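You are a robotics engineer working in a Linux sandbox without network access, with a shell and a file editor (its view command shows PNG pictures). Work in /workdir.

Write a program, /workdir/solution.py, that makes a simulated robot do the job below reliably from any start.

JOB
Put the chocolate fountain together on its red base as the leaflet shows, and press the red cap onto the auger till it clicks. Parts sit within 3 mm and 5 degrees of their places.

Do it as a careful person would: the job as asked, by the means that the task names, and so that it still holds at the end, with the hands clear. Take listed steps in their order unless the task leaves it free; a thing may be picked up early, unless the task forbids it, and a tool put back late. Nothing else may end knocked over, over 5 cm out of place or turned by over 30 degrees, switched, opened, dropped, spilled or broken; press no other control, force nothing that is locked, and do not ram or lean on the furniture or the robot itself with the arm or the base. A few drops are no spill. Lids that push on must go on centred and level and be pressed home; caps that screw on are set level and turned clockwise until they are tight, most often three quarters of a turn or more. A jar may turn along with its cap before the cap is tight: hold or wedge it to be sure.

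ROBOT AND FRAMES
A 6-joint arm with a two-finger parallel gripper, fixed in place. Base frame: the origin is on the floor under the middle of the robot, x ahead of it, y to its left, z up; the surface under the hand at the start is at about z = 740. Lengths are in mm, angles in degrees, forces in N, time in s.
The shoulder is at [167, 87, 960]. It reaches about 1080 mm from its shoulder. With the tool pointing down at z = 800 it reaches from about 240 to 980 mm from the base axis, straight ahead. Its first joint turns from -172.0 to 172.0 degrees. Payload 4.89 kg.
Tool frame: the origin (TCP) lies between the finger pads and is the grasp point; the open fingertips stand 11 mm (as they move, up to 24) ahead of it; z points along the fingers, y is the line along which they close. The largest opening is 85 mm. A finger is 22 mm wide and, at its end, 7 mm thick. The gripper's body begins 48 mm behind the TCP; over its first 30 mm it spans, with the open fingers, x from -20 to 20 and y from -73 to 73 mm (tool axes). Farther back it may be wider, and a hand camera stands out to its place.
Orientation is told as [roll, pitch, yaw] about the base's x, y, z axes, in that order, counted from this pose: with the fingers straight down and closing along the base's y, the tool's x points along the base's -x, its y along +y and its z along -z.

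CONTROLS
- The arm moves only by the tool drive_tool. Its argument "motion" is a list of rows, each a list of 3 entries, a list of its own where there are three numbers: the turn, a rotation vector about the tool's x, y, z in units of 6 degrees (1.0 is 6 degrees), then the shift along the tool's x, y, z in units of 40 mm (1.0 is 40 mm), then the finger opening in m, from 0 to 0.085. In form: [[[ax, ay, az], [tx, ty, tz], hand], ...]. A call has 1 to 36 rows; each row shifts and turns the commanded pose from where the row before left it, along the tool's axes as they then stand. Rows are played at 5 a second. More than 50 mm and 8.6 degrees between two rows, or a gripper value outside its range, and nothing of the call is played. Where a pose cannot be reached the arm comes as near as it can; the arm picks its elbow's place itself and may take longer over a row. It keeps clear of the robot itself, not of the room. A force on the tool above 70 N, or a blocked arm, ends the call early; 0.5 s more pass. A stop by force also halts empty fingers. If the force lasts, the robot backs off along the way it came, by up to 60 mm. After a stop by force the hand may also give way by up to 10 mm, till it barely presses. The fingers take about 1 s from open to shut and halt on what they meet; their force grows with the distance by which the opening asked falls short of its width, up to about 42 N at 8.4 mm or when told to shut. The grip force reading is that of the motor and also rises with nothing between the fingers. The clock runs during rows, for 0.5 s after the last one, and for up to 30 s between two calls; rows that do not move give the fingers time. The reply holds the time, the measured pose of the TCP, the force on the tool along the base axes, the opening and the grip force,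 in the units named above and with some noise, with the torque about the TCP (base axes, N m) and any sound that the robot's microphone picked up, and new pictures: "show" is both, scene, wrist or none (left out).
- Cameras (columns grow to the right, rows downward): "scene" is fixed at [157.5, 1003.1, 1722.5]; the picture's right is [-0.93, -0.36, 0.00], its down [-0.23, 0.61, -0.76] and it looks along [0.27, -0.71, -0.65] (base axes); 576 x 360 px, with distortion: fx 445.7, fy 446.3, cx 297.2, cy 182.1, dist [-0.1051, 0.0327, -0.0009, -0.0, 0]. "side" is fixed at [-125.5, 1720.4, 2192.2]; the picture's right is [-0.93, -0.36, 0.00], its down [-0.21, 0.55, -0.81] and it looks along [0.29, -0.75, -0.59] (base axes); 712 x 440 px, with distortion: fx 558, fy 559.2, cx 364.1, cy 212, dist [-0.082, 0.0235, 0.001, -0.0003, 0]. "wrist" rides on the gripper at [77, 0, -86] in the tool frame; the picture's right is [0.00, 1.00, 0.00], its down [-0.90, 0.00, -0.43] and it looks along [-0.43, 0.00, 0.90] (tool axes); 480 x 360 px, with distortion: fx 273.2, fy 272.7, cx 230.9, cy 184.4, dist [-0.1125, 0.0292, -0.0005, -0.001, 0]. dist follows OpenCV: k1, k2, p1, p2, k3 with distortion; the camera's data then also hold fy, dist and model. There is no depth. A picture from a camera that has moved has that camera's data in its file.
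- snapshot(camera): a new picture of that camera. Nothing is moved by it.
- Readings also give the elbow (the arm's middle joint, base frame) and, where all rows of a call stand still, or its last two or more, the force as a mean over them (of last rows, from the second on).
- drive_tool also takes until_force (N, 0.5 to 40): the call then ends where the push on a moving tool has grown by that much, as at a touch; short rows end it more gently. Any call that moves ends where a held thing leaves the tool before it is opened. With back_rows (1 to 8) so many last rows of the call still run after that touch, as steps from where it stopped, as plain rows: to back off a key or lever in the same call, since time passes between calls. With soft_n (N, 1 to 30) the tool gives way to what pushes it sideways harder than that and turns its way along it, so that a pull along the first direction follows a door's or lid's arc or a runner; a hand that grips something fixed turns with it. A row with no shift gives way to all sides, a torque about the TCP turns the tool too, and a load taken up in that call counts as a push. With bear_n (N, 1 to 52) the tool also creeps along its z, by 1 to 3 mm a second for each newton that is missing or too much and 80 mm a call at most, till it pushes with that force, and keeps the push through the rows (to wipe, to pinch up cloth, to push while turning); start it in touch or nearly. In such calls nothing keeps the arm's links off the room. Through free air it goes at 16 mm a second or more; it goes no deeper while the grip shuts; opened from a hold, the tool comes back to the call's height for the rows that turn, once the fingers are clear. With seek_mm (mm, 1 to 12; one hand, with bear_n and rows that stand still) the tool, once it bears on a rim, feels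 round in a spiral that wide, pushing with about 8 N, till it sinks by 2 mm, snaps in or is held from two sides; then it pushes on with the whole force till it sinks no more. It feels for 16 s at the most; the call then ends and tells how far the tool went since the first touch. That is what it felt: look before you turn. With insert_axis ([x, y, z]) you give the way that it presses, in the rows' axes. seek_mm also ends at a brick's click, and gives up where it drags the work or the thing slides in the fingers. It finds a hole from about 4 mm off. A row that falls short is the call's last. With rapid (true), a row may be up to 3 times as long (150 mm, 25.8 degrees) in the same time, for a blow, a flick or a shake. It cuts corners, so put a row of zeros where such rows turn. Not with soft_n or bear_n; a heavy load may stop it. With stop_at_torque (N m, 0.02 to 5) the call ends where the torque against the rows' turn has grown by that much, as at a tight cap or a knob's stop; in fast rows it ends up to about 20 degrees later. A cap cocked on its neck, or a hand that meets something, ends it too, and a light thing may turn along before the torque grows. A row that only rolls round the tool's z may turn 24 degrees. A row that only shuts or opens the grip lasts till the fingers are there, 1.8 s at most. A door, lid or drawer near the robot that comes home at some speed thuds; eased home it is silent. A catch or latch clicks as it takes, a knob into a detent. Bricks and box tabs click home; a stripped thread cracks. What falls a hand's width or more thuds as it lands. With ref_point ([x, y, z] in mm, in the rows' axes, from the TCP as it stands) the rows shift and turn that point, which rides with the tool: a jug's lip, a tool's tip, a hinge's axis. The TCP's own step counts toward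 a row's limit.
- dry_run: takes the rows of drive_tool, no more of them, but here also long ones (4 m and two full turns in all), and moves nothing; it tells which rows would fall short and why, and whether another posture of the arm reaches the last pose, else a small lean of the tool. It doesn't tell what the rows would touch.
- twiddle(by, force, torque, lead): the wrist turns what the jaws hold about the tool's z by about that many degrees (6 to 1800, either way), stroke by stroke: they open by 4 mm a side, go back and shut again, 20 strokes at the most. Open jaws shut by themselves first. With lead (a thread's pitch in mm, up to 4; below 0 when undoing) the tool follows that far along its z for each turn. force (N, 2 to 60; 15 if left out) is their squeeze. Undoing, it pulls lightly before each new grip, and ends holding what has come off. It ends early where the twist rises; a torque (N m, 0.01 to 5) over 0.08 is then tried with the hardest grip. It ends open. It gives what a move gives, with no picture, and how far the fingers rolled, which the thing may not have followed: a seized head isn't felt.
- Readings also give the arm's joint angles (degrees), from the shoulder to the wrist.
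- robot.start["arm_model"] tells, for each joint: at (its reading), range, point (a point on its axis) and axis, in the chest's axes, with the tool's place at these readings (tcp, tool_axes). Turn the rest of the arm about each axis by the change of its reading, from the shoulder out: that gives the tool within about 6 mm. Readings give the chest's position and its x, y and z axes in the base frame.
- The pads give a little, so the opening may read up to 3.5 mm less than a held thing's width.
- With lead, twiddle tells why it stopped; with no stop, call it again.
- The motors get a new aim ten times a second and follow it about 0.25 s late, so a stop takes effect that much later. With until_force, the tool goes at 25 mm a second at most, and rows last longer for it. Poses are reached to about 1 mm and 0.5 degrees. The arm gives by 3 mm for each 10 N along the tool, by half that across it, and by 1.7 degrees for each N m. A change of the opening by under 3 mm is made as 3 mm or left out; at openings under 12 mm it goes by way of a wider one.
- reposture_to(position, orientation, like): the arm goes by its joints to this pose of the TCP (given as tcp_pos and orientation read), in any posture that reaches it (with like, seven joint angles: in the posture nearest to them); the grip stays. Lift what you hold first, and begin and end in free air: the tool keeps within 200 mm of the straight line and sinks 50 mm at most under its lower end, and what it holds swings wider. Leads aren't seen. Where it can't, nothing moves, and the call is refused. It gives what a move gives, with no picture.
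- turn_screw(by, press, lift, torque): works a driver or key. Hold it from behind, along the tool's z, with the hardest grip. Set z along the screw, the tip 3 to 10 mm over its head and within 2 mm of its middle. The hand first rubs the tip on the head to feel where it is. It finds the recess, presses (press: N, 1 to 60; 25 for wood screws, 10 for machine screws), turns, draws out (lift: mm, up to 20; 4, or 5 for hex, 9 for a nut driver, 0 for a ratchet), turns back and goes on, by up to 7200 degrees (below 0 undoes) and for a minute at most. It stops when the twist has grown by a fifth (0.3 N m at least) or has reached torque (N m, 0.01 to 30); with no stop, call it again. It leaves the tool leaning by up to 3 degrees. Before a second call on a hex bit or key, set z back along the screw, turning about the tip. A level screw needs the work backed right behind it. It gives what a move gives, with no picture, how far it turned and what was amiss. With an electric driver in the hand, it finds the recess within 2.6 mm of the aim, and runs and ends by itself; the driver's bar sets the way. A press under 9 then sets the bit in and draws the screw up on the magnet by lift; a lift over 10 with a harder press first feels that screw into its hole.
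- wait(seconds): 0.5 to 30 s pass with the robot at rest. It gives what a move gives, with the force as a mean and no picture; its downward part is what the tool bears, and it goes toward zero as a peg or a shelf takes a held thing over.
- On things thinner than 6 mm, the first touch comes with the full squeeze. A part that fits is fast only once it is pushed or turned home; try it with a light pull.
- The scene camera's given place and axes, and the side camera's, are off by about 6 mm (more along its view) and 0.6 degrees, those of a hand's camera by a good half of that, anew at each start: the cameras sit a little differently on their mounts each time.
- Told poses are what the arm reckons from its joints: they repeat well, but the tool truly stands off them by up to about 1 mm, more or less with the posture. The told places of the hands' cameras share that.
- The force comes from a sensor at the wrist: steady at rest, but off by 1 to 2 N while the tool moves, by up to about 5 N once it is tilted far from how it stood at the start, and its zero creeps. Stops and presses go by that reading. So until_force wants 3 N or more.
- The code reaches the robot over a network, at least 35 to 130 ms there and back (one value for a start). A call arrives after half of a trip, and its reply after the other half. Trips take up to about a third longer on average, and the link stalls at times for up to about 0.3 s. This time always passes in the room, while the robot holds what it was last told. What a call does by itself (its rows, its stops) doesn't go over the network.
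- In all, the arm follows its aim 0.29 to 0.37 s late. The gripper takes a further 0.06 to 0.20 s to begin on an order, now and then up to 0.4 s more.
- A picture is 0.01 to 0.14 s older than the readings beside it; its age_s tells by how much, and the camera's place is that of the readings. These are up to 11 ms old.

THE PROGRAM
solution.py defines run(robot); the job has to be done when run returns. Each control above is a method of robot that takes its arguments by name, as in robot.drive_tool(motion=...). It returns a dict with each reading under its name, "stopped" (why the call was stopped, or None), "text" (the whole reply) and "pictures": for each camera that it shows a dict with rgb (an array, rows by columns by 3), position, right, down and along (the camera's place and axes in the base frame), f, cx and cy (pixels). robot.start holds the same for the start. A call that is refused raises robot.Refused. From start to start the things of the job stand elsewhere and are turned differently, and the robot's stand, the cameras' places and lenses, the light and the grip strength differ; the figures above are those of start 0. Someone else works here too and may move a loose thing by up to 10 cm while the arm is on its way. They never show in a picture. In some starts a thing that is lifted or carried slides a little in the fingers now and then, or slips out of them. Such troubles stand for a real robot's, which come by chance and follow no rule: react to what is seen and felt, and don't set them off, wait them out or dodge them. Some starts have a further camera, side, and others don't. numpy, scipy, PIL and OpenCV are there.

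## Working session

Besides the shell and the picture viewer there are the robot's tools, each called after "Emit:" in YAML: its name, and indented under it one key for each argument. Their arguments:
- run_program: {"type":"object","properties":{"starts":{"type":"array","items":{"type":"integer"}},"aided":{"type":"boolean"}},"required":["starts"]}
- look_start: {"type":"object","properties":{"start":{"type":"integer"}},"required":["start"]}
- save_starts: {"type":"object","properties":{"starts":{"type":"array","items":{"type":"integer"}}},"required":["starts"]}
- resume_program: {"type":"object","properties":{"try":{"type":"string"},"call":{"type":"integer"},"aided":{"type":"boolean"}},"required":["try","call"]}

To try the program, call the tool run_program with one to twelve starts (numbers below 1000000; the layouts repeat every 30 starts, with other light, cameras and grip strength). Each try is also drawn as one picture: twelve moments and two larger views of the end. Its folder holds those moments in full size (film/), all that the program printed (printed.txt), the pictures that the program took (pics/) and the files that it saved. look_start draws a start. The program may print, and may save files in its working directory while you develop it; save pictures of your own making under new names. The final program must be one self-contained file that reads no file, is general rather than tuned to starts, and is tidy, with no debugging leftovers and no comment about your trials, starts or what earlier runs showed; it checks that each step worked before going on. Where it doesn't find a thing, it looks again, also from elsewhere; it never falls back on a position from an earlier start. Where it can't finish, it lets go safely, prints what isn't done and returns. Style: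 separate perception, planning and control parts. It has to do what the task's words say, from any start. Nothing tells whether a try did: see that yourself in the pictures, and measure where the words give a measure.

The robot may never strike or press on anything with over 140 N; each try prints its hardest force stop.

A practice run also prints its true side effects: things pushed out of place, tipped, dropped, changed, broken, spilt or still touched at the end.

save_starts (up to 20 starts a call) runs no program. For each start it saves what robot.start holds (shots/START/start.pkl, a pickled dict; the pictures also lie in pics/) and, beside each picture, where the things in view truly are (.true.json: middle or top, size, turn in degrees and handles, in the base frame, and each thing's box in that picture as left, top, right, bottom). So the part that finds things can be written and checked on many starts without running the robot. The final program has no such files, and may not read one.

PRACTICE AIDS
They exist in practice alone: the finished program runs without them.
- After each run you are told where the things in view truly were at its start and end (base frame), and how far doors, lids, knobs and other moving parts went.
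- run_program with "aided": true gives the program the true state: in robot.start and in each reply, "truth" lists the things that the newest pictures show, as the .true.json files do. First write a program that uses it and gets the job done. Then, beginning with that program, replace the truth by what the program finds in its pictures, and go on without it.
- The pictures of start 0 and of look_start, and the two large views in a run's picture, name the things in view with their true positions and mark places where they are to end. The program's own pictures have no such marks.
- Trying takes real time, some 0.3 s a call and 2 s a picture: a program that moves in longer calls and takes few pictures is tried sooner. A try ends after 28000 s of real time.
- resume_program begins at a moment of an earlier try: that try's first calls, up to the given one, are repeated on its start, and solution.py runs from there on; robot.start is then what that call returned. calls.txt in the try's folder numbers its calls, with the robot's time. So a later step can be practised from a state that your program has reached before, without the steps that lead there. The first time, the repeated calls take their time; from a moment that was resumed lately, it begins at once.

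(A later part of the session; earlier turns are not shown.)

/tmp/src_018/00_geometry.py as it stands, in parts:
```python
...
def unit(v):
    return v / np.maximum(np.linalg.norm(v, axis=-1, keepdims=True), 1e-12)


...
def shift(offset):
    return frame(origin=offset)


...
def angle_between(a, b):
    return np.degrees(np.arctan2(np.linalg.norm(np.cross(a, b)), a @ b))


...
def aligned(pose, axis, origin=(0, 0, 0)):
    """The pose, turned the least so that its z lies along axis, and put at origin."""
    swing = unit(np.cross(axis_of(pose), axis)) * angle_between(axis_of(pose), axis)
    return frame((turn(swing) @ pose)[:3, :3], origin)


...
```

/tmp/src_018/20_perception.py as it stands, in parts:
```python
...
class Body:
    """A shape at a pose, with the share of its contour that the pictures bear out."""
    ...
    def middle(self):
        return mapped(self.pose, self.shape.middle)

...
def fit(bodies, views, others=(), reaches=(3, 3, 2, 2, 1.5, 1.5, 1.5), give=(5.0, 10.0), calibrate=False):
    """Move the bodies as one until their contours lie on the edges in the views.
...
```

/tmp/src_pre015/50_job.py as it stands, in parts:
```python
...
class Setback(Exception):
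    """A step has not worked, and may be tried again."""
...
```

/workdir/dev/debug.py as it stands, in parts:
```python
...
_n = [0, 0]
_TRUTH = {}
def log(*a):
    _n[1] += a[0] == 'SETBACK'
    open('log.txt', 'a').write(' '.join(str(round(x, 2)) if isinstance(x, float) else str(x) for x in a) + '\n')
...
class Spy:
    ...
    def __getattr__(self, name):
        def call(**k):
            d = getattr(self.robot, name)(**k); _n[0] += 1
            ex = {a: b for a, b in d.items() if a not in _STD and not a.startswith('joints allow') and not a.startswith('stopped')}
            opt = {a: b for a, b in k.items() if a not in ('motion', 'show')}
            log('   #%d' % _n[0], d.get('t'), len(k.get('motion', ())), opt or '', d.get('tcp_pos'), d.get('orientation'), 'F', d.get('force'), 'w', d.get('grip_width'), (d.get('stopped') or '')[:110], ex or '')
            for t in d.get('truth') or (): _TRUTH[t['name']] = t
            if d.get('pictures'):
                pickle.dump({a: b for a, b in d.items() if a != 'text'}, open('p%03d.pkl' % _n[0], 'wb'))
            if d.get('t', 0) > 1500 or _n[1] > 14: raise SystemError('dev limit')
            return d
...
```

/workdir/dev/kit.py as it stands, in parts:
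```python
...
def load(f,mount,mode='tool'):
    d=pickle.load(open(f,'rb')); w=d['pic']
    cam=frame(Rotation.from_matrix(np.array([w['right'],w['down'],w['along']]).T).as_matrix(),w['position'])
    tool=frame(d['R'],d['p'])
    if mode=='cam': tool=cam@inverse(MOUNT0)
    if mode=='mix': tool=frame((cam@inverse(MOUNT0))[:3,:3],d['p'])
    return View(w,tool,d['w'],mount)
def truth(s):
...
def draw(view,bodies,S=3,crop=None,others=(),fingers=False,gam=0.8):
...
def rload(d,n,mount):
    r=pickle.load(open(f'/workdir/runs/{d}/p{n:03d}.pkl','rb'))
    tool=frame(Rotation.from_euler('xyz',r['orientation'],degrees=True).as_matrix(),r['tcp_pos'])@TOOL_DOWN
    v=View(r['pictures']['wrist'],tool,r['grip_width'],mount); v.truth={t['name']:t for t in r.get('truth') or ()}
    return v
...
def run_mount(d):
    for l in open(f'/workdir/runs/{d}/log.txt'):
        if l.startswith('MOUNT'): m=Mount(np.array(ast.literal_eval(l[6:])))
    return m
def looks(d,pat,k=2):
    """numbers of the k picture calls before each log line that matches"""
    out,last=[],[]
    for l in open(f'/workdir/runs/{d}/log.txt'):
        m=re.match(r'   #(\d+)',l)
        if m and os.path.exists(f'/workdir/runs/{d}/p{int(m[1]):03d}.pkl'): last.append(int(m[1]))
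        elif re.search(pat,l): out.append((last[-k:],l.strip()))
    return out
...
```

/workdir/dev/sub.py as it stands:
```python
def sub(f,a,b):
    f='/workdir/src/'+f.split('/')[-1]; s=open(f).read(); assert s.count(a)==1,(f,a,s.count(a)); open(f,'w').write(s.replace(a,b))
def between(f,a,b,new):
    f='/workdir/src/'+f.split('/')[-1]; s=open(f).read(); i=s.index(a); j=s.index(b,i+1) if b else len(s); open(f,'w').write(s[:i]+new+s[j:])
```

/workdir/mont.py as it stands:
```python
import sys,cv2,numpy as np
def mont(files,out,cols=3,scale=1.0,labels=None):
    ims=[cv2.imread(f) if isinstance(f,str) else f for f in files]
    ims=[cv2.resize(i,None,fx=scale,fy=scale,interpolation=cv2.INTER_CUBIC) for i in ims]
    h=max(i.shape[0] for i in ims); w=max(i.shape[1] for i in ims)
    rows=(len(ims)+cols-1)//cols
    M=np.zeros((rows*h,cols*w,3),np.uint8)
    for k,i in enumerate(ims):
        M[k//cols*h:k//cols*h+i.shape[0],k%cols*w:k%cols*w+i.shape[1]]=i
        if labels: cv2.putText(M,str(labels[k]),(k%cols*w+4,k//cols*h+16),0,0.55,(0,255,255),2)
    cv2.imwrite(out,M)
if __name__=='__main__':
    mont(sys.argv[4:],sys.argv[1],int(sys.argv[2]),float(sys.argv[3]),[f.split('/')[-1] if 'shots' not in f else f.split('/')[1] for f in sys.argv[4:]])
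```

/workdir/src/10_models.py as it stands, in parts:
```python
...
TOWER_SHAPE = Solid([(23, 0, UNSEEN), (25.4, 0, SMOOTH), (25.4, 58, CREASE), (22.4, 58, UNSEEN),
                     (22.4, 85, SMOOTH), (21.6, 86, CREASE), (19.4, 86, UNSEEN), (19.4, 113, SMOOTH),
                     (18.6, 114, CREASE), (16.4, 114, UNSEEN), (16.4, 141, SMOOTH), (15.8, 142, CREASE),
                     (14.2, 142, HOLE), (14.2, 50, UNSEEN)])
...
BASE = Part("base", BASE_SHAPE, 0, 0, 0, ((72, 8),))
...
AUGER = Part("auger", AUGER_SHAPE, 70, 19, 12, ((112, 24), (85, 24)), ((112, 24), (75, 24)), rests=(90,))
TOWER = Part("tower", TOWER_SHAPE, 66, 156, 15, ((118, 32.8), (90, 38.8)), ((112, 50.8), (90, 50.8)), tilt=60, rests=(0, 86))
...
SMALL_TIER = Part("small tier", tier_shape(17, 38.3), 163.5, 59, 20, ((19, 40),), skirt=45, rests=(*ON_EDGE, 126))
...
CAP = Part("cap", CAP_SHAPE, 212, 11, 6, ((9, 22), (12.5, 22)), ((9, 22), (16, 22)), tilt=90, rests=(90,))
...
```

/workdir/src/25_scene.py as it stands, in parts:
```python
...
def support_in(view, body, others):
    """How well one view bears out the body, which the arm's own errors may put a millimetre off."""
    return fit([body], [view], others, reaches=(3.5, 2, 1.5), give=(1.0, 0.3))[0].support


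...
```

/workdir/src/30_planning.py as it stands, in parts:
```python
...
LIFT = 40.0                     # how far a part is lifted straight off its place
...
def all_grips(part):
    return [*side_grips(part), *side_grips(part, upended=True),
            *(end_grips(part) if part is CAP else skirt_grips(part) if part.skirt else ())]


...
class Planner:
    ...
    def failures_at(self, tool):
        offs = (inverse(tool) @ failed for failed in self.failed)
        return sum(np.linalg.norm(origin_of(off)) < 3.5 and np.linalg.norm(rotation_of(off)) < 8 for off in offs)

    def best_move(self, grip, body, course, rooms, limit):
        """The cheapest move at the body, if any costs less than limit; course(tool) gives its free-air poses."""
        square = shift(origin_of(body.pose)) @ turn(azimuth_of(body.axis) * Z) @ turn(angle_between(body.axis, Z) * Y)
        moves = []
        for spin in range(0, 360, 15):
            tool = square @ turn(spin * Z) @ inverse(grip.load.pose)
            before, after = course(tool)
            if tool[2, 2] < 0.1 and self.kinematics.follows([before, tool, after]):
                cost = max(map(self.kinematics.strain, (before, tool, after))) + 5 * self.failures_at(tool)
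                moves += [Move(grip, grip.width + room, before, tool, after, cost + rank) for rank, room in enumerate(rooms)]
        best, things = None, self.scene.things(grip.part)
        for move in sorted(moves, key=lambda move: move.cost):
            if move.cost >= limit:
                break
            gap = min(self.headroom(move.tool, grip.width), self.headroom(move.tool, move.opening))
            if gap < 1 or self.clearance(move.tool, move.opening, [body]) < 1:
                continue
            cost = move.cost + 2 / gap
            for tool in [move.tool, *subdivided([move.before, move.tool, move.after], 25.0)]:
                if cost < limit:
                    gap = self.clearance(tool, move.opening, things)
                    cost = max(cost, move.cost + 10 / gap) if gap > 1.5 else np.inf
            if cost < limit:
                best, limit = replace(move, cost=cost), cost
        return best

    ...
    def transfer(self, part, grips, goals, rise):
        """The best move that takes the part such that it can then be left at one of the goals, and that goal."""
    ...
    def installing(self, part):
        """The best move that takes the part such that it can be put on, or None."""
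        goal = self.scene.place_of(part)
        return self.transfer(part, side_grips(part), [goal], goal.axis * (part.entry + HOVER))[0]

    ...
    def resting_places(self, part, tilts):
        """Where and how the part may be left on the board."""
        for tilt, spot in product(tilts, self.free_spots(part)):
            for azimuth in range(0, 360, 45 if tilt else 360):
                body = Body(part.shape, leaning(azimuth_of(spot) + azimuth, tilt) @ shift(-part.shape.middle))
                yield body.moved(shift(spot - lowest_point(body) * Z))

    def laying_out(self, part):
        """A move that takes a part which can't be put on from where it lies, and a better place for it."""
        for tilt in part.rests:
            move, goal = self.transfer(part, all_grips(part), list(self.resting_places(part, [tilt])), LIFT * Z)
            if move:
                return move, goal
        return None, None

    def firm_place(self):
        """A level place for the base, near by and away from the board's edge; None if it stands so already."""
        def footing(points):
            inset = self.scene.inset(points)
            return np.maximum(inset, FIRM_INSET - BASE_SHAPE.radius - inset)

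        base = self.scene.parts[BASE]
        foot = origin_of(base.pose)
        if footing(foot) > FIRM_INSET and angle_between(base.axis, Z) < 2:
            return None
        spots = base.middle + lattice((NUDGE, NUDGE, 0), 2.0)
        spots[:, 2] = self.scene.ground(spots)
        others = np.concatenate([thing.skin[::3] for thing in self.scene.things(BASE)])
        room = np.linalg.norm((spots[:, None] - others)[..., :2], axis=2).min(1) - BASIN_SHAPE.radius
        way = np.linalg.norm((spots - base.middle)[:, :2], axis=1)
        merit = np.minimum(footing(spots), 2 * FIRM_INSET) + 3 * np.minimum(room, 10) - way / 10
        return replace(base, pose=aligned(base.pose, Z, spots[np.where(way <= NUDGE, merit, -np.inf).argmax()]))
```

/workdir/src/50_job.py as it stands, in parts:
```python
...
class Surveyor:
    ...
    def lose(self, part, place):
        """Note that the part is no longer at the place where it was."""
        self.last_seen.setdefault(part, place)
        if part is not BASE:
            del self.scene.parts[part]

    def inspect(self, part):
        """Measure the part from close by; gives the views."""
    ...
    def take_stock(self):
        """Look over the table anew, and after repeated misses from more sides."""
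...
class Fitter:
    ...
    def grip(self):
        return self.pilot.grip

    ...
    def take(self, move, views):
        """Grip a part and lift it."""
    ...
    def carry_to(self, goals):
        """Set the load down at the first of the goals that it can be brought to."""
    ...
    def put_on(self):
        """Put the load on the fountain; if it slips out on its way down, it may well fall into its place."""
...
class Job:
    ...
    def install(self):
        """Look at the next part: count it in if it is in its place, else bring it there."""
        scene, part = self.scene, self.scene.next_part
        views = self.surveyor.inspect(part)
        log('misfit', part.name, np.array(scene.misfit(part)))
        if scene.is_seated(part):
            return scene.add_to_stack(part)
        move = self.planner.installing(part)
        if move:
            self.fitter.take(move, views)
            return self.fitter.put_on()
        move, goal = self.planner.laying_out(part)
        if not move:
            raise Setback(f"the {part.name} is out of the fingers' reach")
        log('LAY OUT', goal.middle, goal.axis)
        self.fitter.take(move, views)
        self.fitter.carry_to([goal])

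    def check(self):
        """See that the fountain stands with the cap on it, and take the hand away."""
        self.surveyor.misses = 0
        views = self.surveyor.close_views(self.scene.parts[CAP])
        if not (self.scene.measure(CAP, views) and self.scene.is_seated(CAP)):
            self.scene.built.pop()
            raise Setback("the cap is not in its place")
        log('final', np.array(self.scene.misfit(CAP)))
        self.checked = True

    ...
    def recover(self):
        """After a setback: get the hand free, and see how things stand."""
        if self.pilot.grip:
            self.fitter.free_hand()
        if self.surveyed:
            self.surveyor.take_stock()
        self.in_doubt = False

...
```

```bash
cd /workdir && cat > /tmp/e.py <<'E'
exec(open('/workdir/dev/sub.py').read())
sub('30_planning.py','for spin in range(0, 360, 15):','for spin in np.arange(0, 360, 7.5 if grip.part is CAP else 15):')
sub('30_planning.py','''    def firm_place(self):''','''    def fetching(self, part):
        """The move that takes the part, and the place where it is to be laid out first, if any."""
        direct = self.installing(part)
        if direct and not self.failures_at(direct.tool):
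            return direct, None
        move, goal = self.laying_out(part)
        return (move, goal) if move and (not direct or move.cost < direct.cost) else (direct, None)

    def firm_place(self):''')
between('50_job.py','''        move = self.planner.installing(part)
''','''    def check(self):''','''        move, goal = self.planner.fetching(part)
        if not move:
            raise Setback(f"the {part.name} is out of the fingers' reach")
        self.fitter.take(move, views)
        if goal:
            log('LAY OUT', goal.middle, goal.axis)
            self.fitter.carry_to([goal])
        else:
            self.fitter.put_on()

''')
E
python /tmp/e.py && ./build.sh dev/debug.py && python dev/lint.py && dev/par.sh /tmp/a.py | head -8; cat > dev/flipper.py <<'E'


_TN = {'base': 'fountain base', 'basin': 'fountain basin', 'auger': 'auger', 'tower': 'fountain tower', 'large tier': 'large tier', 'middle tier': 'middle tier', 'small tier': 'small tier', 'crown': 'fountain crown', 'cap': 'auger cap'}
def _insist(job, work, *a):
    for _ in range(4):
        try:
            if job.in_doubt: job.recover()
            return work(*a)
        except Setback as e:
            log('SETBACK', e); job.in_doubt = True
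def _flip(job, part, tilts):
    scene, planner, fitter = job.scene, job.planner, job.fitter
    for _ in range(3):
        views = job.surveyor.inspect(part)
        now = angle_between(scene.parts[part].axis, Z)
        log('NOW', part.name, now, _TRUTH.get(_TN[part.name]))
        if abs(now - tilts[0]) < 20: return
        for tilt in tilts:
            move, goal = planner.transfer(part, all_grips(part), list(planner.resting_places(part, [tilt]))[:16], LIFT * Z)
            if move: break
        if not move: return
        log('FLIP', part.name, now, tilt)
        fitter.take(move, views); fitter.carry_to([goal])
        if tilt != tilts[0]:
            job.surveyor.lose(part, scene.parts[part].middle); job.surveyor.take_stock()
def _flip_run(self):
    _insist(self, self.survey)
    k = int(sum(self.scene.parts[BASE].middle[:2]) // 10) % len(_PLANS)
    for part, tilts in _PLANS[k]:
        _n[1] = 0
        _insist(self, _flip, self, part, tilts)
    _n[1] = 0
    log('JOB')
    _job_run(self)
_job_run = Job.run
Job.run = _flip_run
_UP = (180, 150, 130, 120, 110, 100, 90)
_PLANS = [[(SMALL_TIER, _UP), (CAP, (180, 170)), (TOWER, (90,))], [(SMALL_TIER, _UP), (CAP, (0,)), (AUGER, (90,))]]
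E
sed -i "s/> 1500 or/> 1700 or/" dev/debug.py; ./build.sh dev/debug.py dev/flipper.py; python - <<'E'
import json,glob
for s in (1,5,6,7,13,18,20,21,25,27,29):
    for f in glob.glob(f'/workdir/shots/{s}/pics/*.true.json')[:3]:
        t=[t for t in json.load(open(f))['things'] if t['name']=='fountain base']
        if t: print(s,sum(t[0]['centre'][:2]),int(sum(t[0]['centre'][:2])//10)%2); break
E
```

```text
missing attrs set()
unused set()
long lines [1873, 1879]
17 direct ('open 30 cost 5.3+4.8 slant 90', array([-0.24, -0.09, -0.97]), 'clear 2.6 head 2.9') 2s
17 direct ('open 30 cost 10.3+4.8 slant 90', array([-0.24, -0.09, -0.97]), 'clear 2.6 head 2.9') 2s
2 direct ('open 30 cost 5.0+4.4 slant 75', array([ 0.22,  0.19, -0.96]), 'clear 2.9 head 2.9') 2s
2 direct ('open 30 cost 5.4+4.0 slant 65', array([ 0.28,  0.34, -0.9 ]), 'clear 2.7 head 1.2') 2s
10 direct ('open 36 cost 1.4+4.8 slant 90', array([-0.06, -0.12, -0.99]), 'clear 12.8 head 2.5') 2s
10 direct ('open 36 cost 6.4+4.8 slant 90', array([-0.06, -0.12, -0.99]), 'clear 12.8 head 2.5') 2s
11 layout ('open 42 cost 2.1+1.7 slant 90', array([ 0.59,  0.15, -0.79]), 'clear 4.7 head 3.1') 3s
11 layout ('open 42 cost 2.4+1.7 slant 90', array([ 0.37,  0.09, -0.92]), 'clear 4.1 head 5.4') 4s
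1 692.0 1
5 986.0 0
6 892.0 1
7 692.0 1
13 765.0 0
18 997.0 1
20 865.0 0
21 786.0 0
25 850.0 1
27 821.0 0
29 962.0 0
```

Emit:
run_program:
  starts: [391,395,396,403]
  aided: true

```text
start 391: the program ran to its end; ended at 831 s after 247 calls; force stops 0; side effects: none; picture: runs/019_start391/film.png
truly, at the start (base frame, mm): fountain base middle [633.0, 59.0, 793.0], turned -40.0 degrees; fountain basin middle [744.0, 407.0, 767.0], turned -48.0 degrees; auger middle [849.0, 171.0, 825.0], turned -92.0 degrees; fountain tower middle [850.0, 33.0, 820.0], turned 22.0 degrees; large tier middle [624.0, -314.0, 761.0], turned -80.0 degrees; middle tier middle [653.0, -152.0, 764.0], turned -7.0 degrees; small tier middle [893.0, -241.0, 762.0], turned -102.0 degrees; fountain crown middle [801.0, -167.0, 760.0], turned 176.0 degrees; auger cap middle [891.0, 180.0, 760.0], turned 147.0 degrees; dark draining board middle [750.0, 49.0, 754.0], turned -92.0 degrees
truly, at the end (base frame, mm): fountain base middle [634.0, 58.0, 793.0], turned -42.0 degrees; fountain basin middle [634.0, 58.0, 829.0], turned -70.0 degrees; auger middle [634.0, 58.0, 895.0], turned -99.0 degrees; fountain tower middle [633.0, 58.0, 886.0], turned 20.0 degrees; large tier middle [634.0, 58.0, 872.0], turned -27.0 degrees; middle tier middle [634.0, 58.0, 900.0], turned 25.0 degrees; small tier middle [634.0, 58.0, 927.0], turned -44.0 degrees; fountain crown middle [633.0, 59.0, 960.0], turned -170.0 degrees; auger cap middle [634.0, 58.0, 974.0], turned 92.0 degrees; dark draining board middle [750.0, 49.0, 754.0], turned -92.0 degrees; fountain leaflet middle [1039.0, 58.0, 873.0], turned -94.0 degrees
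The fountain is put together, and its cap has clicked home.

start 395: the program ran to its end; ended at 921 s after 252 calls; force stops 0; side effects: none; picture: runs/019_start395/film.png
truly, at the start (base frame, mm): fountain base middle [713.0, 273.0, 793.0], turned -33.0 degrees; fountain basin middle [624.0, 486.0, 767.0], turned 86.0 degrees; auger middle [839.0, 340.0, 825.0], turned -91.0 degrees; fountain tower middle [840.0, 420.0, 820.0], turned -91.0 degrees; large tier middle [683.0, -175.0, 763.0], turned -56.0 degrees; middle tier middle [689.0, 101.0, 764.0], turned 103.0 degrees; small tier middle [641.0, -22.0, 764.0], turned 118.0 degrees; fountain crown middle [862.0, 188.0, 760.0], turned -51.0 degrees; auger cap middle [851.0, 272.0, 760.0], turned -127.0 degrees
truly, at the end (base frame, mm): fountain base middle [713.0, 273.0, 793.0], turned -33.0 degrees; fountain basin middle [713.0, 273.0, 829.0], turned 69.0 degrees; auger middle [713.0, 273.0, 895.0], turned -97.0 degrees; fountain tower middle [712.0, 273.0, 886.0], turned 15.0 degrees; large tier middle [712.0, 273.0, 872.0], turned -12.0 degrees; middle tier middle [713.0, 273.0, 900.0], turned 107.0 degrees; small tier middle [713.0, 273.0, 927.0], turned 132.0 degrees; fountain crown middle [713.0, 274.0, 960.0], turned -52.0 degrees; auger cap middle [713.0, 273.0, 974.0], turned -179.0 degrees; dark draining board middle [743.0, 216.0, 754.0], turned -91.0 degrees; fountain leaflet middle [1016.0, 227.0, 873.0], turned -91.0 degrees
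The fountain is put together, and its cap has clicked home.

start 396: the program ran to its end; ended at 656 s after 202 calls; force stops 0; side effects: none; picture: runs/019_start396/film.png
truly, at the start (base frame, mm): fountain base middle [596.0, 296.0, 793.0], turned 136.0 degrees; fountain basin middle [649.0, 542.0, 767.0], turned -59.0 degrees; auger middle [792.0, 313.0, 825.0], turned -88.0 degrees; fountain tower middle [782.0, 384.0, 820.0], turned -34.0 degrees; large tier middle [593.0, -160.0, 763.0], turned 11.0 degrees; middle tier middle [616.0, 12.0, 764.0], turned -53.0 degrees; small tier middle [769.0, -155.0, 764.0], turned -68.0 degrees; fountain crown middle [792.0, 209.0, 760.0], turned 1.0 degrees; auger cap middle [752.0, -5.0, 760.0], turned 134.0 degrees; dark draining board middle [701.0, 185.0, 754.0], turned -88.0 degrees
truly, at the end (base frame, mm): fountain base middle [596.0, 296.0, 793.0], turned 136.0 degrees; fountain basin middle [596.0, 296.0, 829.0], turned -69.0 degrees; auger middle [597.0, 296.0, 895.0], turned -79.0 degrees; fountain tower middle [597.0, 296.0, 886.0], turned -35.0 degrees; large tier middle [597.0, 296.0, 872.0], turned 42.0 degrees; middle tier middle [597.0, 297.0, 900.0], turned -23.0 degrees; small tier middle [597.0, 296.0, 927.0], turned -5.0 degrees; fountain crown middle [597.0, 296.0, 960.0], turned 6.0 degrees; auger cap middle [596.0, 296.0, 974.0], turned 30.0 degrees; dark draining board middle [701.0, 185.0, 754.0], turned -88.0 degrees
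The fountain is put together, and its cap has clicked home.

start 403: the program ran to its end; ended at 1549 s after 385 calls; force stops 0; side effects: none; picture: runs/019_start403/film.png
truly, at the start (base frame, mm): fountain base middle [657.0, 108.0, 793.0], turned -95.0 degrees; fountain basin middle [689.0, 336.0, 767.0], turned 151.0 degrees; auger middle [846.0, 145.0, 825.0], turned -88.0 degrees; fountain tower middle [875.0, 48.0, 820.0], turned -13.0 degrees; large tier middle [647.0, -314.0, 764.0], turned 74.0 degrees; middle tier middle [657.0, -138.0, 764.0], turned 107.0 degrees; small tier middle [851.0, -369.0, 763.0], turned 16.0 degrees; fountain crown middle [881.0, -199.0, 760.0], turned 7.0 degrees; auger cap middle [790.0, -134.0, 760.0], turned -159.0 degrees
truly, at the end (base frame, mm): fountain base middle [657.0, 108.0, 793.0], turned -95.0 degrees; fountain basin middle [657.0, 109.0, 829.0], turned 135.0 degrees; auger middle [657.0, 109.0, 895.0], turned -99.0 degrees; fountain tower middle [656.0, 109.0, 886.0], turned -140.0 degrees; large tier middle [656.0, 109.0, 872.0], turned 129.0 degrees; middle tier middle [655.0, 109.0, 900.0], turned 125.0 degrees; small tier middle [657.0, 109.0, 927.0], turned 91.0 degrees; fountain crown middle [657.0, 109.0, 960.0], turned 20.0 degrees; auger cap middle [657.0, 109.0, 974.0], turned -38.0 degrees; dark draining board middle [755.0, 17.0, 754.0], turned -88.0 degrees; fountain leaflet middle [1049.0, -21.0, 873.0], turned -89.0 degrees
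The fountain is put together, and its cap has clicked home.
```

```bash
cd /workdir; for d in runs/019_*; do echo == $d; grep -E 'SETBACK|DROPPED|LAY OUT|LEVEL|FLIP|JOB|NOW|cpu' $d/log.txt | sed "s/'name.*'centre'//; s/'size.*'tilt'//; s/, 'foot.*//" | cut -c1-110; done
```

```text
== runs/019_start391
NOW small tier 10.39 {: [893.0, -241.0, 762.0], : 11
FLIP small tier 10.39 120
SETBACK the small tier has moved
NOW small tier 0.4 {: [947.0, -300.0, 755.0], : 0
FLIP small tier 0.4 110
NOW small tier 124.58 {: [713.0, 207.0, 774.0], : 126
FLIP small tier 124.58 180
NOW small tier 179.23 {: [717.0, 212.0, 764.0], : 180
NOW cap 90.03 {: [891.0, 180.0, 760.0], : 90
NOW auger 0.26 {: [849.0, 171.0, 825.0], : 0
FLIP auger 0.26 90
NOW auger 90.49 {: [747.0, -49.0, 761.0], : 90
JOB
SETBACK there is no clear way for the arm
LAY OUT [718.39 331.58 787.74] [-0.32  0.69  0.66]
SETBACK the small tier is not where it was
LAY OUT [837.74 307.98 759.82] [-0.35  0.94  0.  ]
cpu 156.87
== runs/019_start395
NOW small tier 0.36 {: [641.0, -22.0, 764.0], : 0
FLIP small tier 0.36 120
SETBACK there is no place for the small tier
NOW small tier 0.35 {: [641.0, -21.0, 764.0], : 0
FLIP small tier 0.35 120
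NOW small tier 179.46 {: [801.0, -51.0, 764.0], : 180
NOW cap 89.35 {: [849.0, 270.0, 760.0], : 90
FLIP cap 89.35 170
NOW cap 179.71 {: [788.0, 517.0, 763.0], : 180
NOW tower 0.21 {: [840.0, 420.0, 820.0], : 0
FLIP tower 0.21 90
NOW tower 88.99 {: [826.0, 436.0, 775.0], : 90
JOB
SETBACK the arm was stopped on its way
DROPPED at [ 689.89  -76.61 1039.2 ]
LAY OUT [720.82  -4.08 787.67] [0.   0.75 0.66]
LAY OUT [725.64 475.9  759.89] [0.84 0.55 0.  ]
cpu 216.04
== runs/019_start396
NOW small tier 0.48 {: [769.0, -155.0, 764.0], : 0
FLIP small tier 0.48 120
NOW small tier 126.01 {: [711.0, -94.0, 774.0], : 127
FLIP small tier 126.01 180
NOW small tier 179.56 {: [795.0, -113.0, 764.0], : 180
NOW cap 89.44 {: [752.0, -3.0, 760.0], : 90
FLIP cap 89.44 0
NOW cap 0.68 {: [663.0, 145.0, 763.0], : 0
NOW auger 0.16 {: [792.0, 313.0, 825.0], : 0
FLIP auger 0.16 90
NOW auger 90.25 {: [748.0, 8.0, 761.0], : 90
JOB
LAY OUT [ 673.17 -115.06  787.73] [0.13 0.74 0.66]
cpu 102.88
== runs/019_start403
NOW small tier 12.22 {: [851.0, -369.0, 763.0], : 12
FLIP small tier 12.22 130
NOW small tier 125.64 {: [797.0, -277.0, 774.0], : 127
FLIP small tier 125.64 180
NOW small tier 179.19 {: [785.0, -262.0, 764.0], : 180
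NOW cap 89.02 {: [788.0, -135.0, 760.0], : 90
FLIP cap 89.02 180
NOW cap 179.72 {: [737.0, -25.0, 763.0], : 180
NOW tower 0.17 {: [875.0, 48.0, 820.0], : 0
FLIP tower 0.17 90
SETBACK the arm was stopped on its way
DROPPED at [836.39  18.8  814.16]
NOW tower 0.13 {: [844.0, 1.0, 820.0], : 0
FLIP tower 0.13 90
SETBACK the arm was stopped on its way
DROPPED at [835.9   18.88 815.05]
SETBACK the tower is not where it was
SETBACK the tower is not where it was
JOB
SETBACK the tower is not to be found
SETBACK the tower has moved
SETBACK the tower is not where it was
SETBACK the tower is not where it was
SETBACK the fountain is not where it was
LAY OUT [ 680.13 -126.32  787.76] [0.14 0.74 0.66]
SETBACK the small tier is not where it was
LAY OUT [816.67 -21.64 760.  ] [ 1.   -0.03 -0.  ]
SETBACK the cap is not where it was
cpu 465.66
```

```bash
cd /workdir && awk '/^JOB/{n=1} n' runs/019_start391/log.txt | grep -B14 -A22 'no clear way' | cut -c1-210; echo; for d in 391 403; do awk '/^JOB/{n=1} n' runs/019_start$d/log.txt | grep -B9 -A40 'small tier is not where' | grep -v '^   #.*w 8[45]' | grep -v confirm | cut -c1-210 | head -16; done
```

```text
   #92 345.5 10  [666.0, 3.1, 970.6] [22.7, 2.8, 8.5] F [0.4, 0.2, -1.0] w 85.1  
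  stack 0.51 [ 0.02 -0.33  0.04]
  seated/free 0.83 0.83
inspect basin [633.19  58.64 829.48] [-0.  0.  1.] [0.98 1.04] moved [-0.18 -0.18  0.04]
misfit basin [0.25 0.01 0.17]
   #93 349.2 12  [745.4, 12.8, 895.4] [-24.3, -11.0, -4.4] F [-0.3, -0.8, -0.2] w 85.1  
   #94 353.9 20  [791.0, -157.3, 851.6] [-30.2, 36.5, -107.1] F [0.8, 0.5, -1.3] w 85.1  
inspect auger [747.28 -48.72 761.32] [ 0.66 -0.75 -0.01] [0.61 0.61] moved [ 0.03 -0.24  0.2 ]
misfit auger [ 156.42 -134.16   90.75]
   #95 358.3 12  [800.2, -109.8, 829.5] [0.2, 25.8, -48.9] F [0.0, 0.3, -0.8] w 38.4  
pre-grasp 0.6 [ 0.2  -0.07  0.14] slant [-0.91  0.   -0.42] 0.55
   #96 361.9 14 {'until_force': 5.0} [784.1, -91.6, 779.7] [0.1, 25.8, -48.9] F [0.8, 0.0, -0.8] w 38.4  
   #97 363.8 3  [784.2, -91.6, 779.9] [0.1, 25.8, -48.9] F [0.4, 0.0, -0.5] w 24.1  
   #98 365.2 4  [784.3, -91.6, 820.2] [0.1, 25.8, -48.9] F [0.0, 0.6, -1.6] w 24.1  
SETBACK there is no clear way for the arm
   #99 366.8 3  [784.3, -91.6, 820.1] [0.1, 25.8, -48.9] F [0.0, 0.6, -1.9] w 24.1  
   #100 369.4 9  [823.3, -56.5, 819.8] [5.3, 24.8, -1.6] F [0.0, 0.7, -0.8] w 24.1  
   #101 370.7 3  [823.2, -56.5, 819.7] [5.3, 24.9, -1.6] F [-0.2, 0.8, -1.1] w 24.1  
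  slid/swung 0.58 0.59
  slid 0.58
load [ 0.22  0.   -0.45] 0.0
   #102 372.1 1  [822.8, -54.7, 820.0] [5.2, 24.8, -1.6] F [0.3, 0.7, -1.0] w 24.1  
   #103 375.3 12 {'until_force': 5.0} [823.1, -54.6, 779.6] [5.3, 24.9, -1.6] F [0.4, 0.8, 0.6] w 24.1 stopped in row 12: the force on the tool changed by as much as was asked; the commanded pose now lies on th
   #104 376.8 3  [823.1, -54.6, 779.7] [5.3, 24.9, -1.6] F [0.2, 1.0, -1.0] w 32.5  
   #105 378.7 6  [845.4, -60.0, 829.4] [5.2, 24.9, -1.6] F [0.3, 1.0, -1.0] w 32.5  
   #106 381.8 12  [645.0, -255.5, 1058.3] [5.0, 0.9, -18.8] F [0.1, -0.5, -0.4] w 85.1  
   #107 384.9 12  [655.7, 56.5, 1060.1] [-0.9, 0.3, 4.2] F [0.1, -0.8, -0.5] w 85.1  
   #108 388.0 12  [658.9, 366.5, 1059.2] [-6.0, 1.4, 25.7] F [-0.1, -1.0, -0.5] w 85.1  
   #109 390.5 9  [841.1, 319.7, 1059.4] [4.5, 0.8, -18.1] F [-0.3, -0.4, -0.5] w 85.1  
   #110 393.6 12  [836.0, 50.0, 1059.6] [-0.4, 0.0, 3.2] F [0.2, 0.1, -0.4] w 85.1  
   #111 396.7 12  [826.0, -257.9, 1058.3] [4.1, 0.7, -15.4] F [0.0, -0.2, -0.7] w 85.1  
  stack 0.83 [-0.62  0.14  0.24]
  confirm large tier 0.55 [-0.47  0.31  2.15]
  confirm middle tier 0.59 [-0.04 -0.07  0.07]
  confirm small tier 0.54 [-0.84 -0.57  0.6 ]
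  confirm crown 0.56 [-0.57  0.05  0.37]
  confirm auger 0.58 [-1.28 -0.62  1.63]

  slid 0.48
load [ 0.03  0.   -1.  ] 0.0
   #174 592.4 1  [736.2, 294.2, 847.2] [85.8, 0.1, 24.9] F [0.7, 0.6, -3.1] w 8.4  
   #175 595.6 14 {'until_force': 5.0} [735.9, 293.9, 807.6] [85.8, 0.1, 24.9] F [1.3, 0.4, -3.9] w 8.4 stopped in row 13: the force on the tool changed by as much as was asked; the commanded pose now lies on th
   #176 597.1 3  [735.9, 294.1, 807.9] [85.8, 0.1, 24.9] F [1.2, 1.1, -3.1] w 16.5  
   #177 600.4 10  [767.9, 229.9, 817.8] [54.8, -0.1, 25.0] F [0.6, 0.7, -2.2] w 30.8  
inspect small tier [737.9  297.36 775.57] [-0.02  0.14  0.99] [0.03 0.13] moved [  9.35 -12.14  11.58]
SETBACK the small tier is not where it was
  stack 0.64 [-0.01 -0.13  0.19]
search small tier [(0.6, array([742., 283., 765.]), 1), (0.6, array([742., 283., 765.]), 1), (0.29, array([632.,  58., 928.]), 0)]
search cap [(0.55, array([938., 157., 750.]), 90), (0.55, array([938., 157., 750.]), 90)]
  stack 0.62 [ 0.06 -0.09  0.02]
inspect small tier [742.82 282.91 764.63] [-0.    0.01  1.  ] [0.61 0.62] moved [0.69 0.37 0.09]
misfit small tier [ 249.6  -163.09    0.45]
   #192 670.2 9  [742.4, 284.1, 846.1] [-0.5, -0.3, 7.8] F [0.4, -0.5, -0.8] w 54.0  
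pre-grasp 0.58 [-0.1   0.1   0.05] slant [ 0.  0. -1.] 0.25
  slid 0.42
load [-0.  0. -1.] 0.0
   #301 1239.2 1  [684.3, -168.0, 845.7] [87.3, 11.1, -0.7] F [0.4, -0.9, -6.1] w 8.4  
   #302 1242.2 13 {'until_force': 5.0} [684.8, -167.7, 809.0] [87.1, 11.2, -0.8] F [0.5, 0.3, -3.2] w 8.4 stopped in row 12: the force on the tool changed by as much as was asked; the commanded pose now lies on
   #303 1244.2 3  [684.8, -167.0, 809.7] [86.9, 11.1, -0.7] F [1.1, 0.9, -3.5] w 15.1  
   #304 1248.0 11  [662.5, -237.3, 818.4] [55.0, 6.3, -15.0] F [0.1, -1.1, -4.2] w 29.5  
inspect small tier [ 671.73 -153.86  769.79] [ 0.15 -0.07  0.99] [0.04 0.1 ] moved [-5.49 -4.52  5.78]
SETBACK the small tier is not where it was
  stack 0.48 [-0.62  0.17  0.07]
search small tier [(0.48, array([ 664., -192.,  765.]), 2), (0.48, array([ 664., -192.,  765.]), 2)]
  stack 0.52 [0.12 0.01 0.07]
inspect small tier [ 663.96 -192.73  764.03] [0. 0. 1.] [0.59 0.53] moved [-0.38 -0.83 -1.18]
misfit small tier [ 301.81 -163.54    0.28]
   #319 1307.5 6  [664.0, -193.0, 845.7] [-0.3, 0.2, -28.2] F [-0.1, 1.9, -0.6] w 54.5  
pre-grasp 0.55 [0.06 0.05 0.06] slant [ 0.  0. -1.] 0.2
   #320 1311.2 14 {'until_force': 5.0} [663.8, -192.4, 791.3] [-0.3, 0.2, -28.2] F [0.4, 2.3, -0.4] w 54.5  
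```

```bash
cd /workdir && awk '/DROPPED/{n++} n==2' runs/019_start403/log.txt | grep -v '^   #.*w 8[45]' | grep -v confirm | cut -c1-230 | head -120 | grep -v '^search \(basin\|large\|mid\|small\|crown\|cap\|auger\)' | awk '/large tier/{exit} 1'
```

```text
DROPPED at [835.9   18.88 815.05]
  stack 0.6 [-0.56  0.02  0.05]
search tower [(0.21, array([928.,  76., 769.]), 87)]
  stack 0.69 [ 0.1   0.1  -0.28]
inspect tower [915.63  74.96 765.56] [0.04 1.   0.02] [0.23 0.22] moved [-12.16  -0.95  -3.41]
SETBACK the tower is not where it was
  stack 0.64 [-0.42 -0.02  0.19]
search tower [(0.24, array([931.,  76., 767.]), 89)]
  stack 0.7 [-0.09 -0.27 -0.08]
inspect tower [919.29  73.97 764.05] [-0.03  1.   -0.  ] [0.56 0.12] moved [-11.23  -1.93  -2.63]
SETBACK the tower is not where it was
JOB
  stack 0.63 [-0.25  0.27  0.35]
search tower []
  stack 0.73 [-0.03  0.34  0.3 ]
inspect basin [688.93 335.43 766.98] [-0.   -0.01  1.  ] [0.81 0.84] moved [ 0.92  0.26 -0.28]
misfit basin [229.21 -62.48   0.34]
   #137 591.0 6  [689.6, 335.4, 830.4] [0.6, -0.1, 10.3] F [-0.1, 1.0, -0.4] w 72.5  
pre-grasp 0.77 [0.15 0.01 0.17] slant [ 0.  0. -1.] 0.26
   #138 595.1 14 {'until_force': 5.0} [689.2, 336.1, 778.3] [0.1, -0.2, 10.3] F [-0.1, 0.8, 0.0] w 72.5  
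   #139 596.9 3  [689.4, 335.9, 777.9] [0.1, -0.2, 10.3] F [-0.3, 1.4, 0.0] w 58.8  
   #140 598.5 4  [689.1, 335.9, 817.5] [0.1, -0.2, 10.3] F [-0.6, 0.8, -3.4] w 58.8  
   #141 602.2 13  [658.5, 107.3, 877.6] [0.1, 0.1, -6.9] F [0.0, 1.3, -2.1] w 58.8  
  slid/swung 0.62 0.62
  slid 0.62
load [0. 0. 0.] 0.0
  stack 0.24 [-0.04 -0.38  0.  ]
   #142 605.4 6  [657.5, -0.8, 898.2] [-0.1, -0.3, -6.8] F [-0.1, 1.7, -3.1] w 58.8  
  stack 0.64 [-0.28  0.07  0.03]
hover 0.84 [ 13.16 109.22  19.94] [-0. -0.  0.]
   #143 607.8 7  [657.1, 109.1, 878.3] [0.0, -0.3, -6.8] F [-0.4, 1.1, -2.5] w 58.8  
  slid/swung 0.63 0.63
  slid 0.63
load [0. 0. 0.] 0.0
hover 0.84 [0. 0. 0.] [-0. -0. -0.]
   #144 611.9 12 {'until_force': 5.0} [657.6, 108.9, 839.4] [0.0, -0.3, -6.8] F [0.1, 1.2, -2.4] w 58.3 stopped in row 12: the force on the tool changed by as much as was asked; the commanded pose now lies on the r 
gap -0.82 True
   #145 613.5 3  [657.6, 109.0, 839.5] [0.0, -0.3, -6.8] F [0.2, 1.6, -1.0] w 66.5  
   #146 615.5 6  [657.4, 108.6, 894.8] [0.0, -0.3, -6.8] F [-0.2, 1.0, -1.3] w 66.5  
  stack 0.53 [-0.2   0.13 -0.05]
  seated/free 0.77 0.77
inspect basin [657.11 108.62 828.61] [-0.01 -0.    1.  ] [1.03 0.99] moved [-0.32  0.23 -0.86]
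misfit basin [ 0.16 -0.8   0.42]
inspect auger [846.03 144.46 825.03] [ 0. -0.  1.] [0.56 0.56] moved [ 0.71 -0.33  0.01]
misfit auger [192.19 -70.42   0.14]
   #151 630.0 7  [846.7, 144.0, 939.4] [0.1, 0.3, 6.3] F [0.3, 0.9, -0.8] w 37.7  
pre-grasp 0.51 [ 0.01 -0.03  0.3 ] slant [ 0.  0. -1.] 0.2
   #152 633.7 14 {'until_force': 5.0} [846.9, 144.0, 885.2] [0.1, 0.2, 6.2] F [-0.5, 1.2, -0.4] w 37.7  
   #153 635.7 3  [846.4, 143.7, 884.9] [0.1, 0.3, 6.2] F [-0.4, 1.1, 0.0] w 24.0  
   #154 637.4 4  [846.5, 144.2, 924.9] [0.1, 0.3, 6.2] F [-0.5, 0.9, -1.2] w 24.0  
   #155 641.0 13  [657.5, 108.3, 985.7] [0.0, 0.3, 0.8] F [0.0, 1.3, -0.6] w 23.5  
  slid/swung 0.63 0.63
  slid 0.63
load [ 0.01  0.   -1.  ] 0.0
  stack 0.82 [-0.28  0.3  -0.1 ]
hover 0.2 [-0.01  0.    1.  ] [-0.  0. -0.]
   #156 642.5 1  [657.6, 108.4, 984.7] [0.0, 0.3, 0.8] F [-0.4, 1.0, -0.5] w 23.5  
   #157 645.3 10 {'until_force': 5.0} [657.5, 108.6, 954.4] [0.0, 0.2, 0.8] F [0.4, 0.5, 0.3] w 23.5 stopped in row 10: the force on the tool changed by as much as was asked; the commanded pose now lies on the r 
gap 0.42 True
   #158 647.1 3  [657.5, 108.5, 954.4] [0.0, 0.2, 0.8] F [0.3, 0.9, -0.5] w 32.4  
   #159 649.1 6  [657.7, 108.5, 1009.4] [0.0, 0.2, 0.8] F [-0.2, 0.8, -1.1] w 32.4  
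  stack 0.77 [-0.17  0.52 -0.41]
  seated/free 0.37 0.5
inspect auger [657.42 108.83 895.3 ] [ 0. -0.  1.] [0.51 0.52] moved [ 0.2   0.3  -0.11]
misfit auger [0.44 0.3  0.19]
SETBACK the tower is not to be found
  stack 0.57 [-0.26 -0.09 -0.17]
search tower [(0.25, array([931.,  77., 767.]), 89)]
  stack 0.69 [-0.2  -0.18  0.01]
inspect tower [922.73  75.88 765.72] [-0.03  1.   -0.01] [0.23 0.47] moved [-8.06 -0.71 -1.28]
misfit tower [ 267.9  -120.33   90.73]
   #185 772.9 25  [907.7, 186.4, 813.3] [-20.9, 43.9, 76.8] F [0.8, 4.3, 0.4] w 47.3  
pre-grasp 0.13 [ 0.09  0.11 -0.09] slant [-0.71  0.   -0.71] 2.72
SETBACK the tower has moved
  stack 0.6 [-0.06  0.08 -0.01]
search tower [(0.23, array([ 977., -151.,  802.]), 136)]
  stack 0.73 [-0.06  0.    0.17]
inspect tower [ 973.23 -156.85  793.13] [ 0.36 -0.57 -0.74] [0.13 0.28] moved [-3.74 -5.54 -8.44]
SETBACK the tower is not where it was
  stack 0.58 [-0.2  -0.2   0.06]
search tower [(0.21, array([ 963., -132.,  811.]), 155)]
  stack 0.69 [-0.06 -0.01 -0.04]
inspect tower [ 971.88 -142.84  802.58] [ 0.25 -0.3  -0.92] [0.18 0.15] moved [  8.48 -10.96  -8.39]
SETBACK the tower is not where it was
  stack 0.57 [ 0.13  0.17 -0.46]
search tower [(0.3, array([931.,  77., 765.]), 91)]
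  stack 0.71 [ 0.25 -0.04 -0.14]
inspect tower [931.94  77.05 766.11] [-0.02  1.   -0.02] [0.54 0.4 ] moved [1.31 0.06 1.05]
misfit tower [ 276.78 -119.86   91.09]
   #233 1019.2 17  [895.9, 127.0, 824.5] [-30.5, 13.9, 83.5] F [0.9, 1.2, -0.5] w 53.3  
pre-grasp 0.52 [-0.15  0.01 -0.02] slant [-0.97  0.   -0.26] 2.7
   #234 1023.0 14 {'until_force': 5.0} [924.9, 112.5, 778.4] [-31.1, 14.1, 83.8] F [0.4, 2.1, -0.3] w 53.3  
   #235 1024.8 3  [924.7, 112.5, 778.1] [-31.1, 14.0, 83.7] F [-0.6, 1.9, 0.2] w 38.4  
   #236 1026.4 4  [924.1, 112.3, 818.4] [-31.2, 14.1, 83.8] F [0.3, 2.3, -2.5] w 38.4  
   #237 1032.8 27  [641.2, 111.7, 1088.3] [0.6, -75.2, -9.8] F [1.7, 0.5, -4.1] w 37.9  
  slid/swung 0.46 0.6
  slid 0.46
load [4.71 0.   2.83] 0.0
  stack 0.0 [0. 0. 0.]
   #238 1035.7 7  [565.2, 188.6, 1109.1] [-0.9, -74.8, -8.3] F [1.5, 0.0, -3.7] w 37.9  
  stack 0.1 [-6.04 -6.05 -0.  ]
SETBACK the fountain is not where it was
   #239 1037.2 3  [565.2, 188.6, 1109.0] [-0.9, -74.8, -8.3] F [1.8, 0.0, -4.1] w 37.9  
   #240 1040.5 12  [812.2, 286.1, 899.7] [-1.1, -74.8, -29.0] F [1.3, 1.9, -3.1] w 37.9  
   #241 1041.9 3  [812.2, 286.2, 899.8] [-1.1, -74.8, -29.0] F [1.1, 1.9, -3.1] w 37.9  
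  slid/swung 0.48 0.62
  slid 0.48
load [ 0.14  0.   -0.48] 0.0
   #242 1043.6 1  [814.2, 286.0, 900.4] [0.6, -75.1, -30.6] F [1.2, 1.9, -3.2] w 37.9  
   #243 1046.7 13 {'until_force': 5.0} [814.7, 286.0, 861.3] [0.8, -75.1, -30.8] F [2.2, 2.8, -1.9] w 37.9 stopped in row 12: the force on the tool changed by as much as was asked; the commanded pose now lies on the r 
   #244 1048.5 3  [814.2, 287.0, 861.2] [0.7, -75.1, -30.7] F [2.0, 2.2, -1.8] w 46.8  
   #245 1050.5 6  [768.1, 313.1, 875.1] [0.7, -75.1, -30.7] F [2.2, 1.9, -1.8] w 46.8  
  stack 0.64 [-0.07  0.01 -0.09]
  stack 0.71 [-0.11 -0.02 -0.08]
inspect tower [830.02 277.7  819.86] [0. 0. 1.] [0.58 0.52] moved [ 2.1  -0.84 -0.24]
misfit tower [241.87 -66.04   0.13]
   #256 1089.6 9  [830.6, 278.4, 945.4] [0.0, -0.2, 6.0] F [-0.3, 2.2, -0.6] w 46.8  
pre-grasp 0.49 [0.01 0.08 0.07] slant [ 0.  0. -1.] 0.2
   #257 1093.5 14 {'until_force': 5.0} [830.5, 278.2, 890.4] [0.0, -0.2, 6.0] F [-0.3, 2.0, -0.4] w 46.8  
   #258 1095.3 3  [830.5, 278.2, 890.4] [0.0, -0.2, 6.0] F [-0.3, 1.5, -0.4] w 32.9  
```

```bash
cd /workdir && cat > /tmp/a.py <<'E'
exec(open('/workdir/dev/kit.py').read())
d='019_start403'; m=run_mount(d)
L=looks(d,r'inspect tower \[9[123]',2); ims=[]
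true=Body(TOWER_SHAPE,aligned(np.eye(4),unit(np.array([-0.02,1,-0.02])),(931.9,77,766))@shift(-71*Z))
for ns,l in L:
    V=[rload(d,n,m) for n in ns]; b=fit([true],V)[0]
    print(ns,l,'| true',b.middle,b.support,[support_in(v,b,[]) for v in V],V[0].truth.get('fountain tower'))
    ims+=[draw(v,[b],2,crop=130) for v in V]
mont(ims,'v/a.png',4,0.7)
E
python /tmp/a.py
```

```text
[100, 101] inspect tower [915.63  74.96 765.56] [0.04 1.   0.02] [0.23 0.22] moved [-12.16  -0.95  -3.41] | true [931.97  77.37 765.87] 0.11576524152466579 [np.float64(0.12750940065358002), np.float64(0.1006451116416635)] {'name': 'fountain tower', 'centre': [917.0, 75.0, 766.0], 'size': [51.0, 51.0, 142.0], 'yaw': 1.0, 'tilt': 90, 'foot_top_z': [736.0, 795.0]}
[112, 113] inspect tower [919.29  73.97 764.05] [-0.03  1.   -0.  ] [0.56 0.12] moved [-11.23  -1.93  -2.63] | true [930.83  75.57 765.01] 0.2165870456110552 [np.float64(0.09368257360002429), np.float64(0.4536040640508116)] {'name': 'fountain tower', 'centre': [916.0, 75.0, 766.0], 'size': [51.0, 51.0, 142.0], 'yaw': 1.0, 'tilt': 90, 'foot_top_z': [737.0, 794.0]}
[183, 184] inspect tower [922.73  75.88 765.72] [-0.03  1.   -0.01] [0.23 0.47] moved [-8.06 -0.71 -1.28] | true [932.17  76.03 767.31] 0.1509838667674414 [np.float64(0.1550360990039931), np.float64(0.12576659603395032)] {'name': 'fountain tower', 'centre': [913.0, 76.0, 766.0], 'size': [51.0, 51.0, 142.0], 'yaw': 4.0, 'tilt': 90, 'foot_top_z': [739.0, 792.0]}
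[231, 232] inspect tower [931.94  77.05 766.11] [-0.02  1.   -0.02] [0.54 0.4 ] moved [1.31 0.06 1.05] | true [931.95  77.05 766.1 ] 0.48864463709980493 [np.float64(0.5396645523769253), np.float64(0.39690932237671694)] {'name': 'fountain tower', 'centre': [932.0, 77.0, 765.0], 'size': [51.0, 51.0, 142.0], 'yaw': 1.0, 'tilt': 90, 'foot_top_z': [729.0, 802.0]}
```

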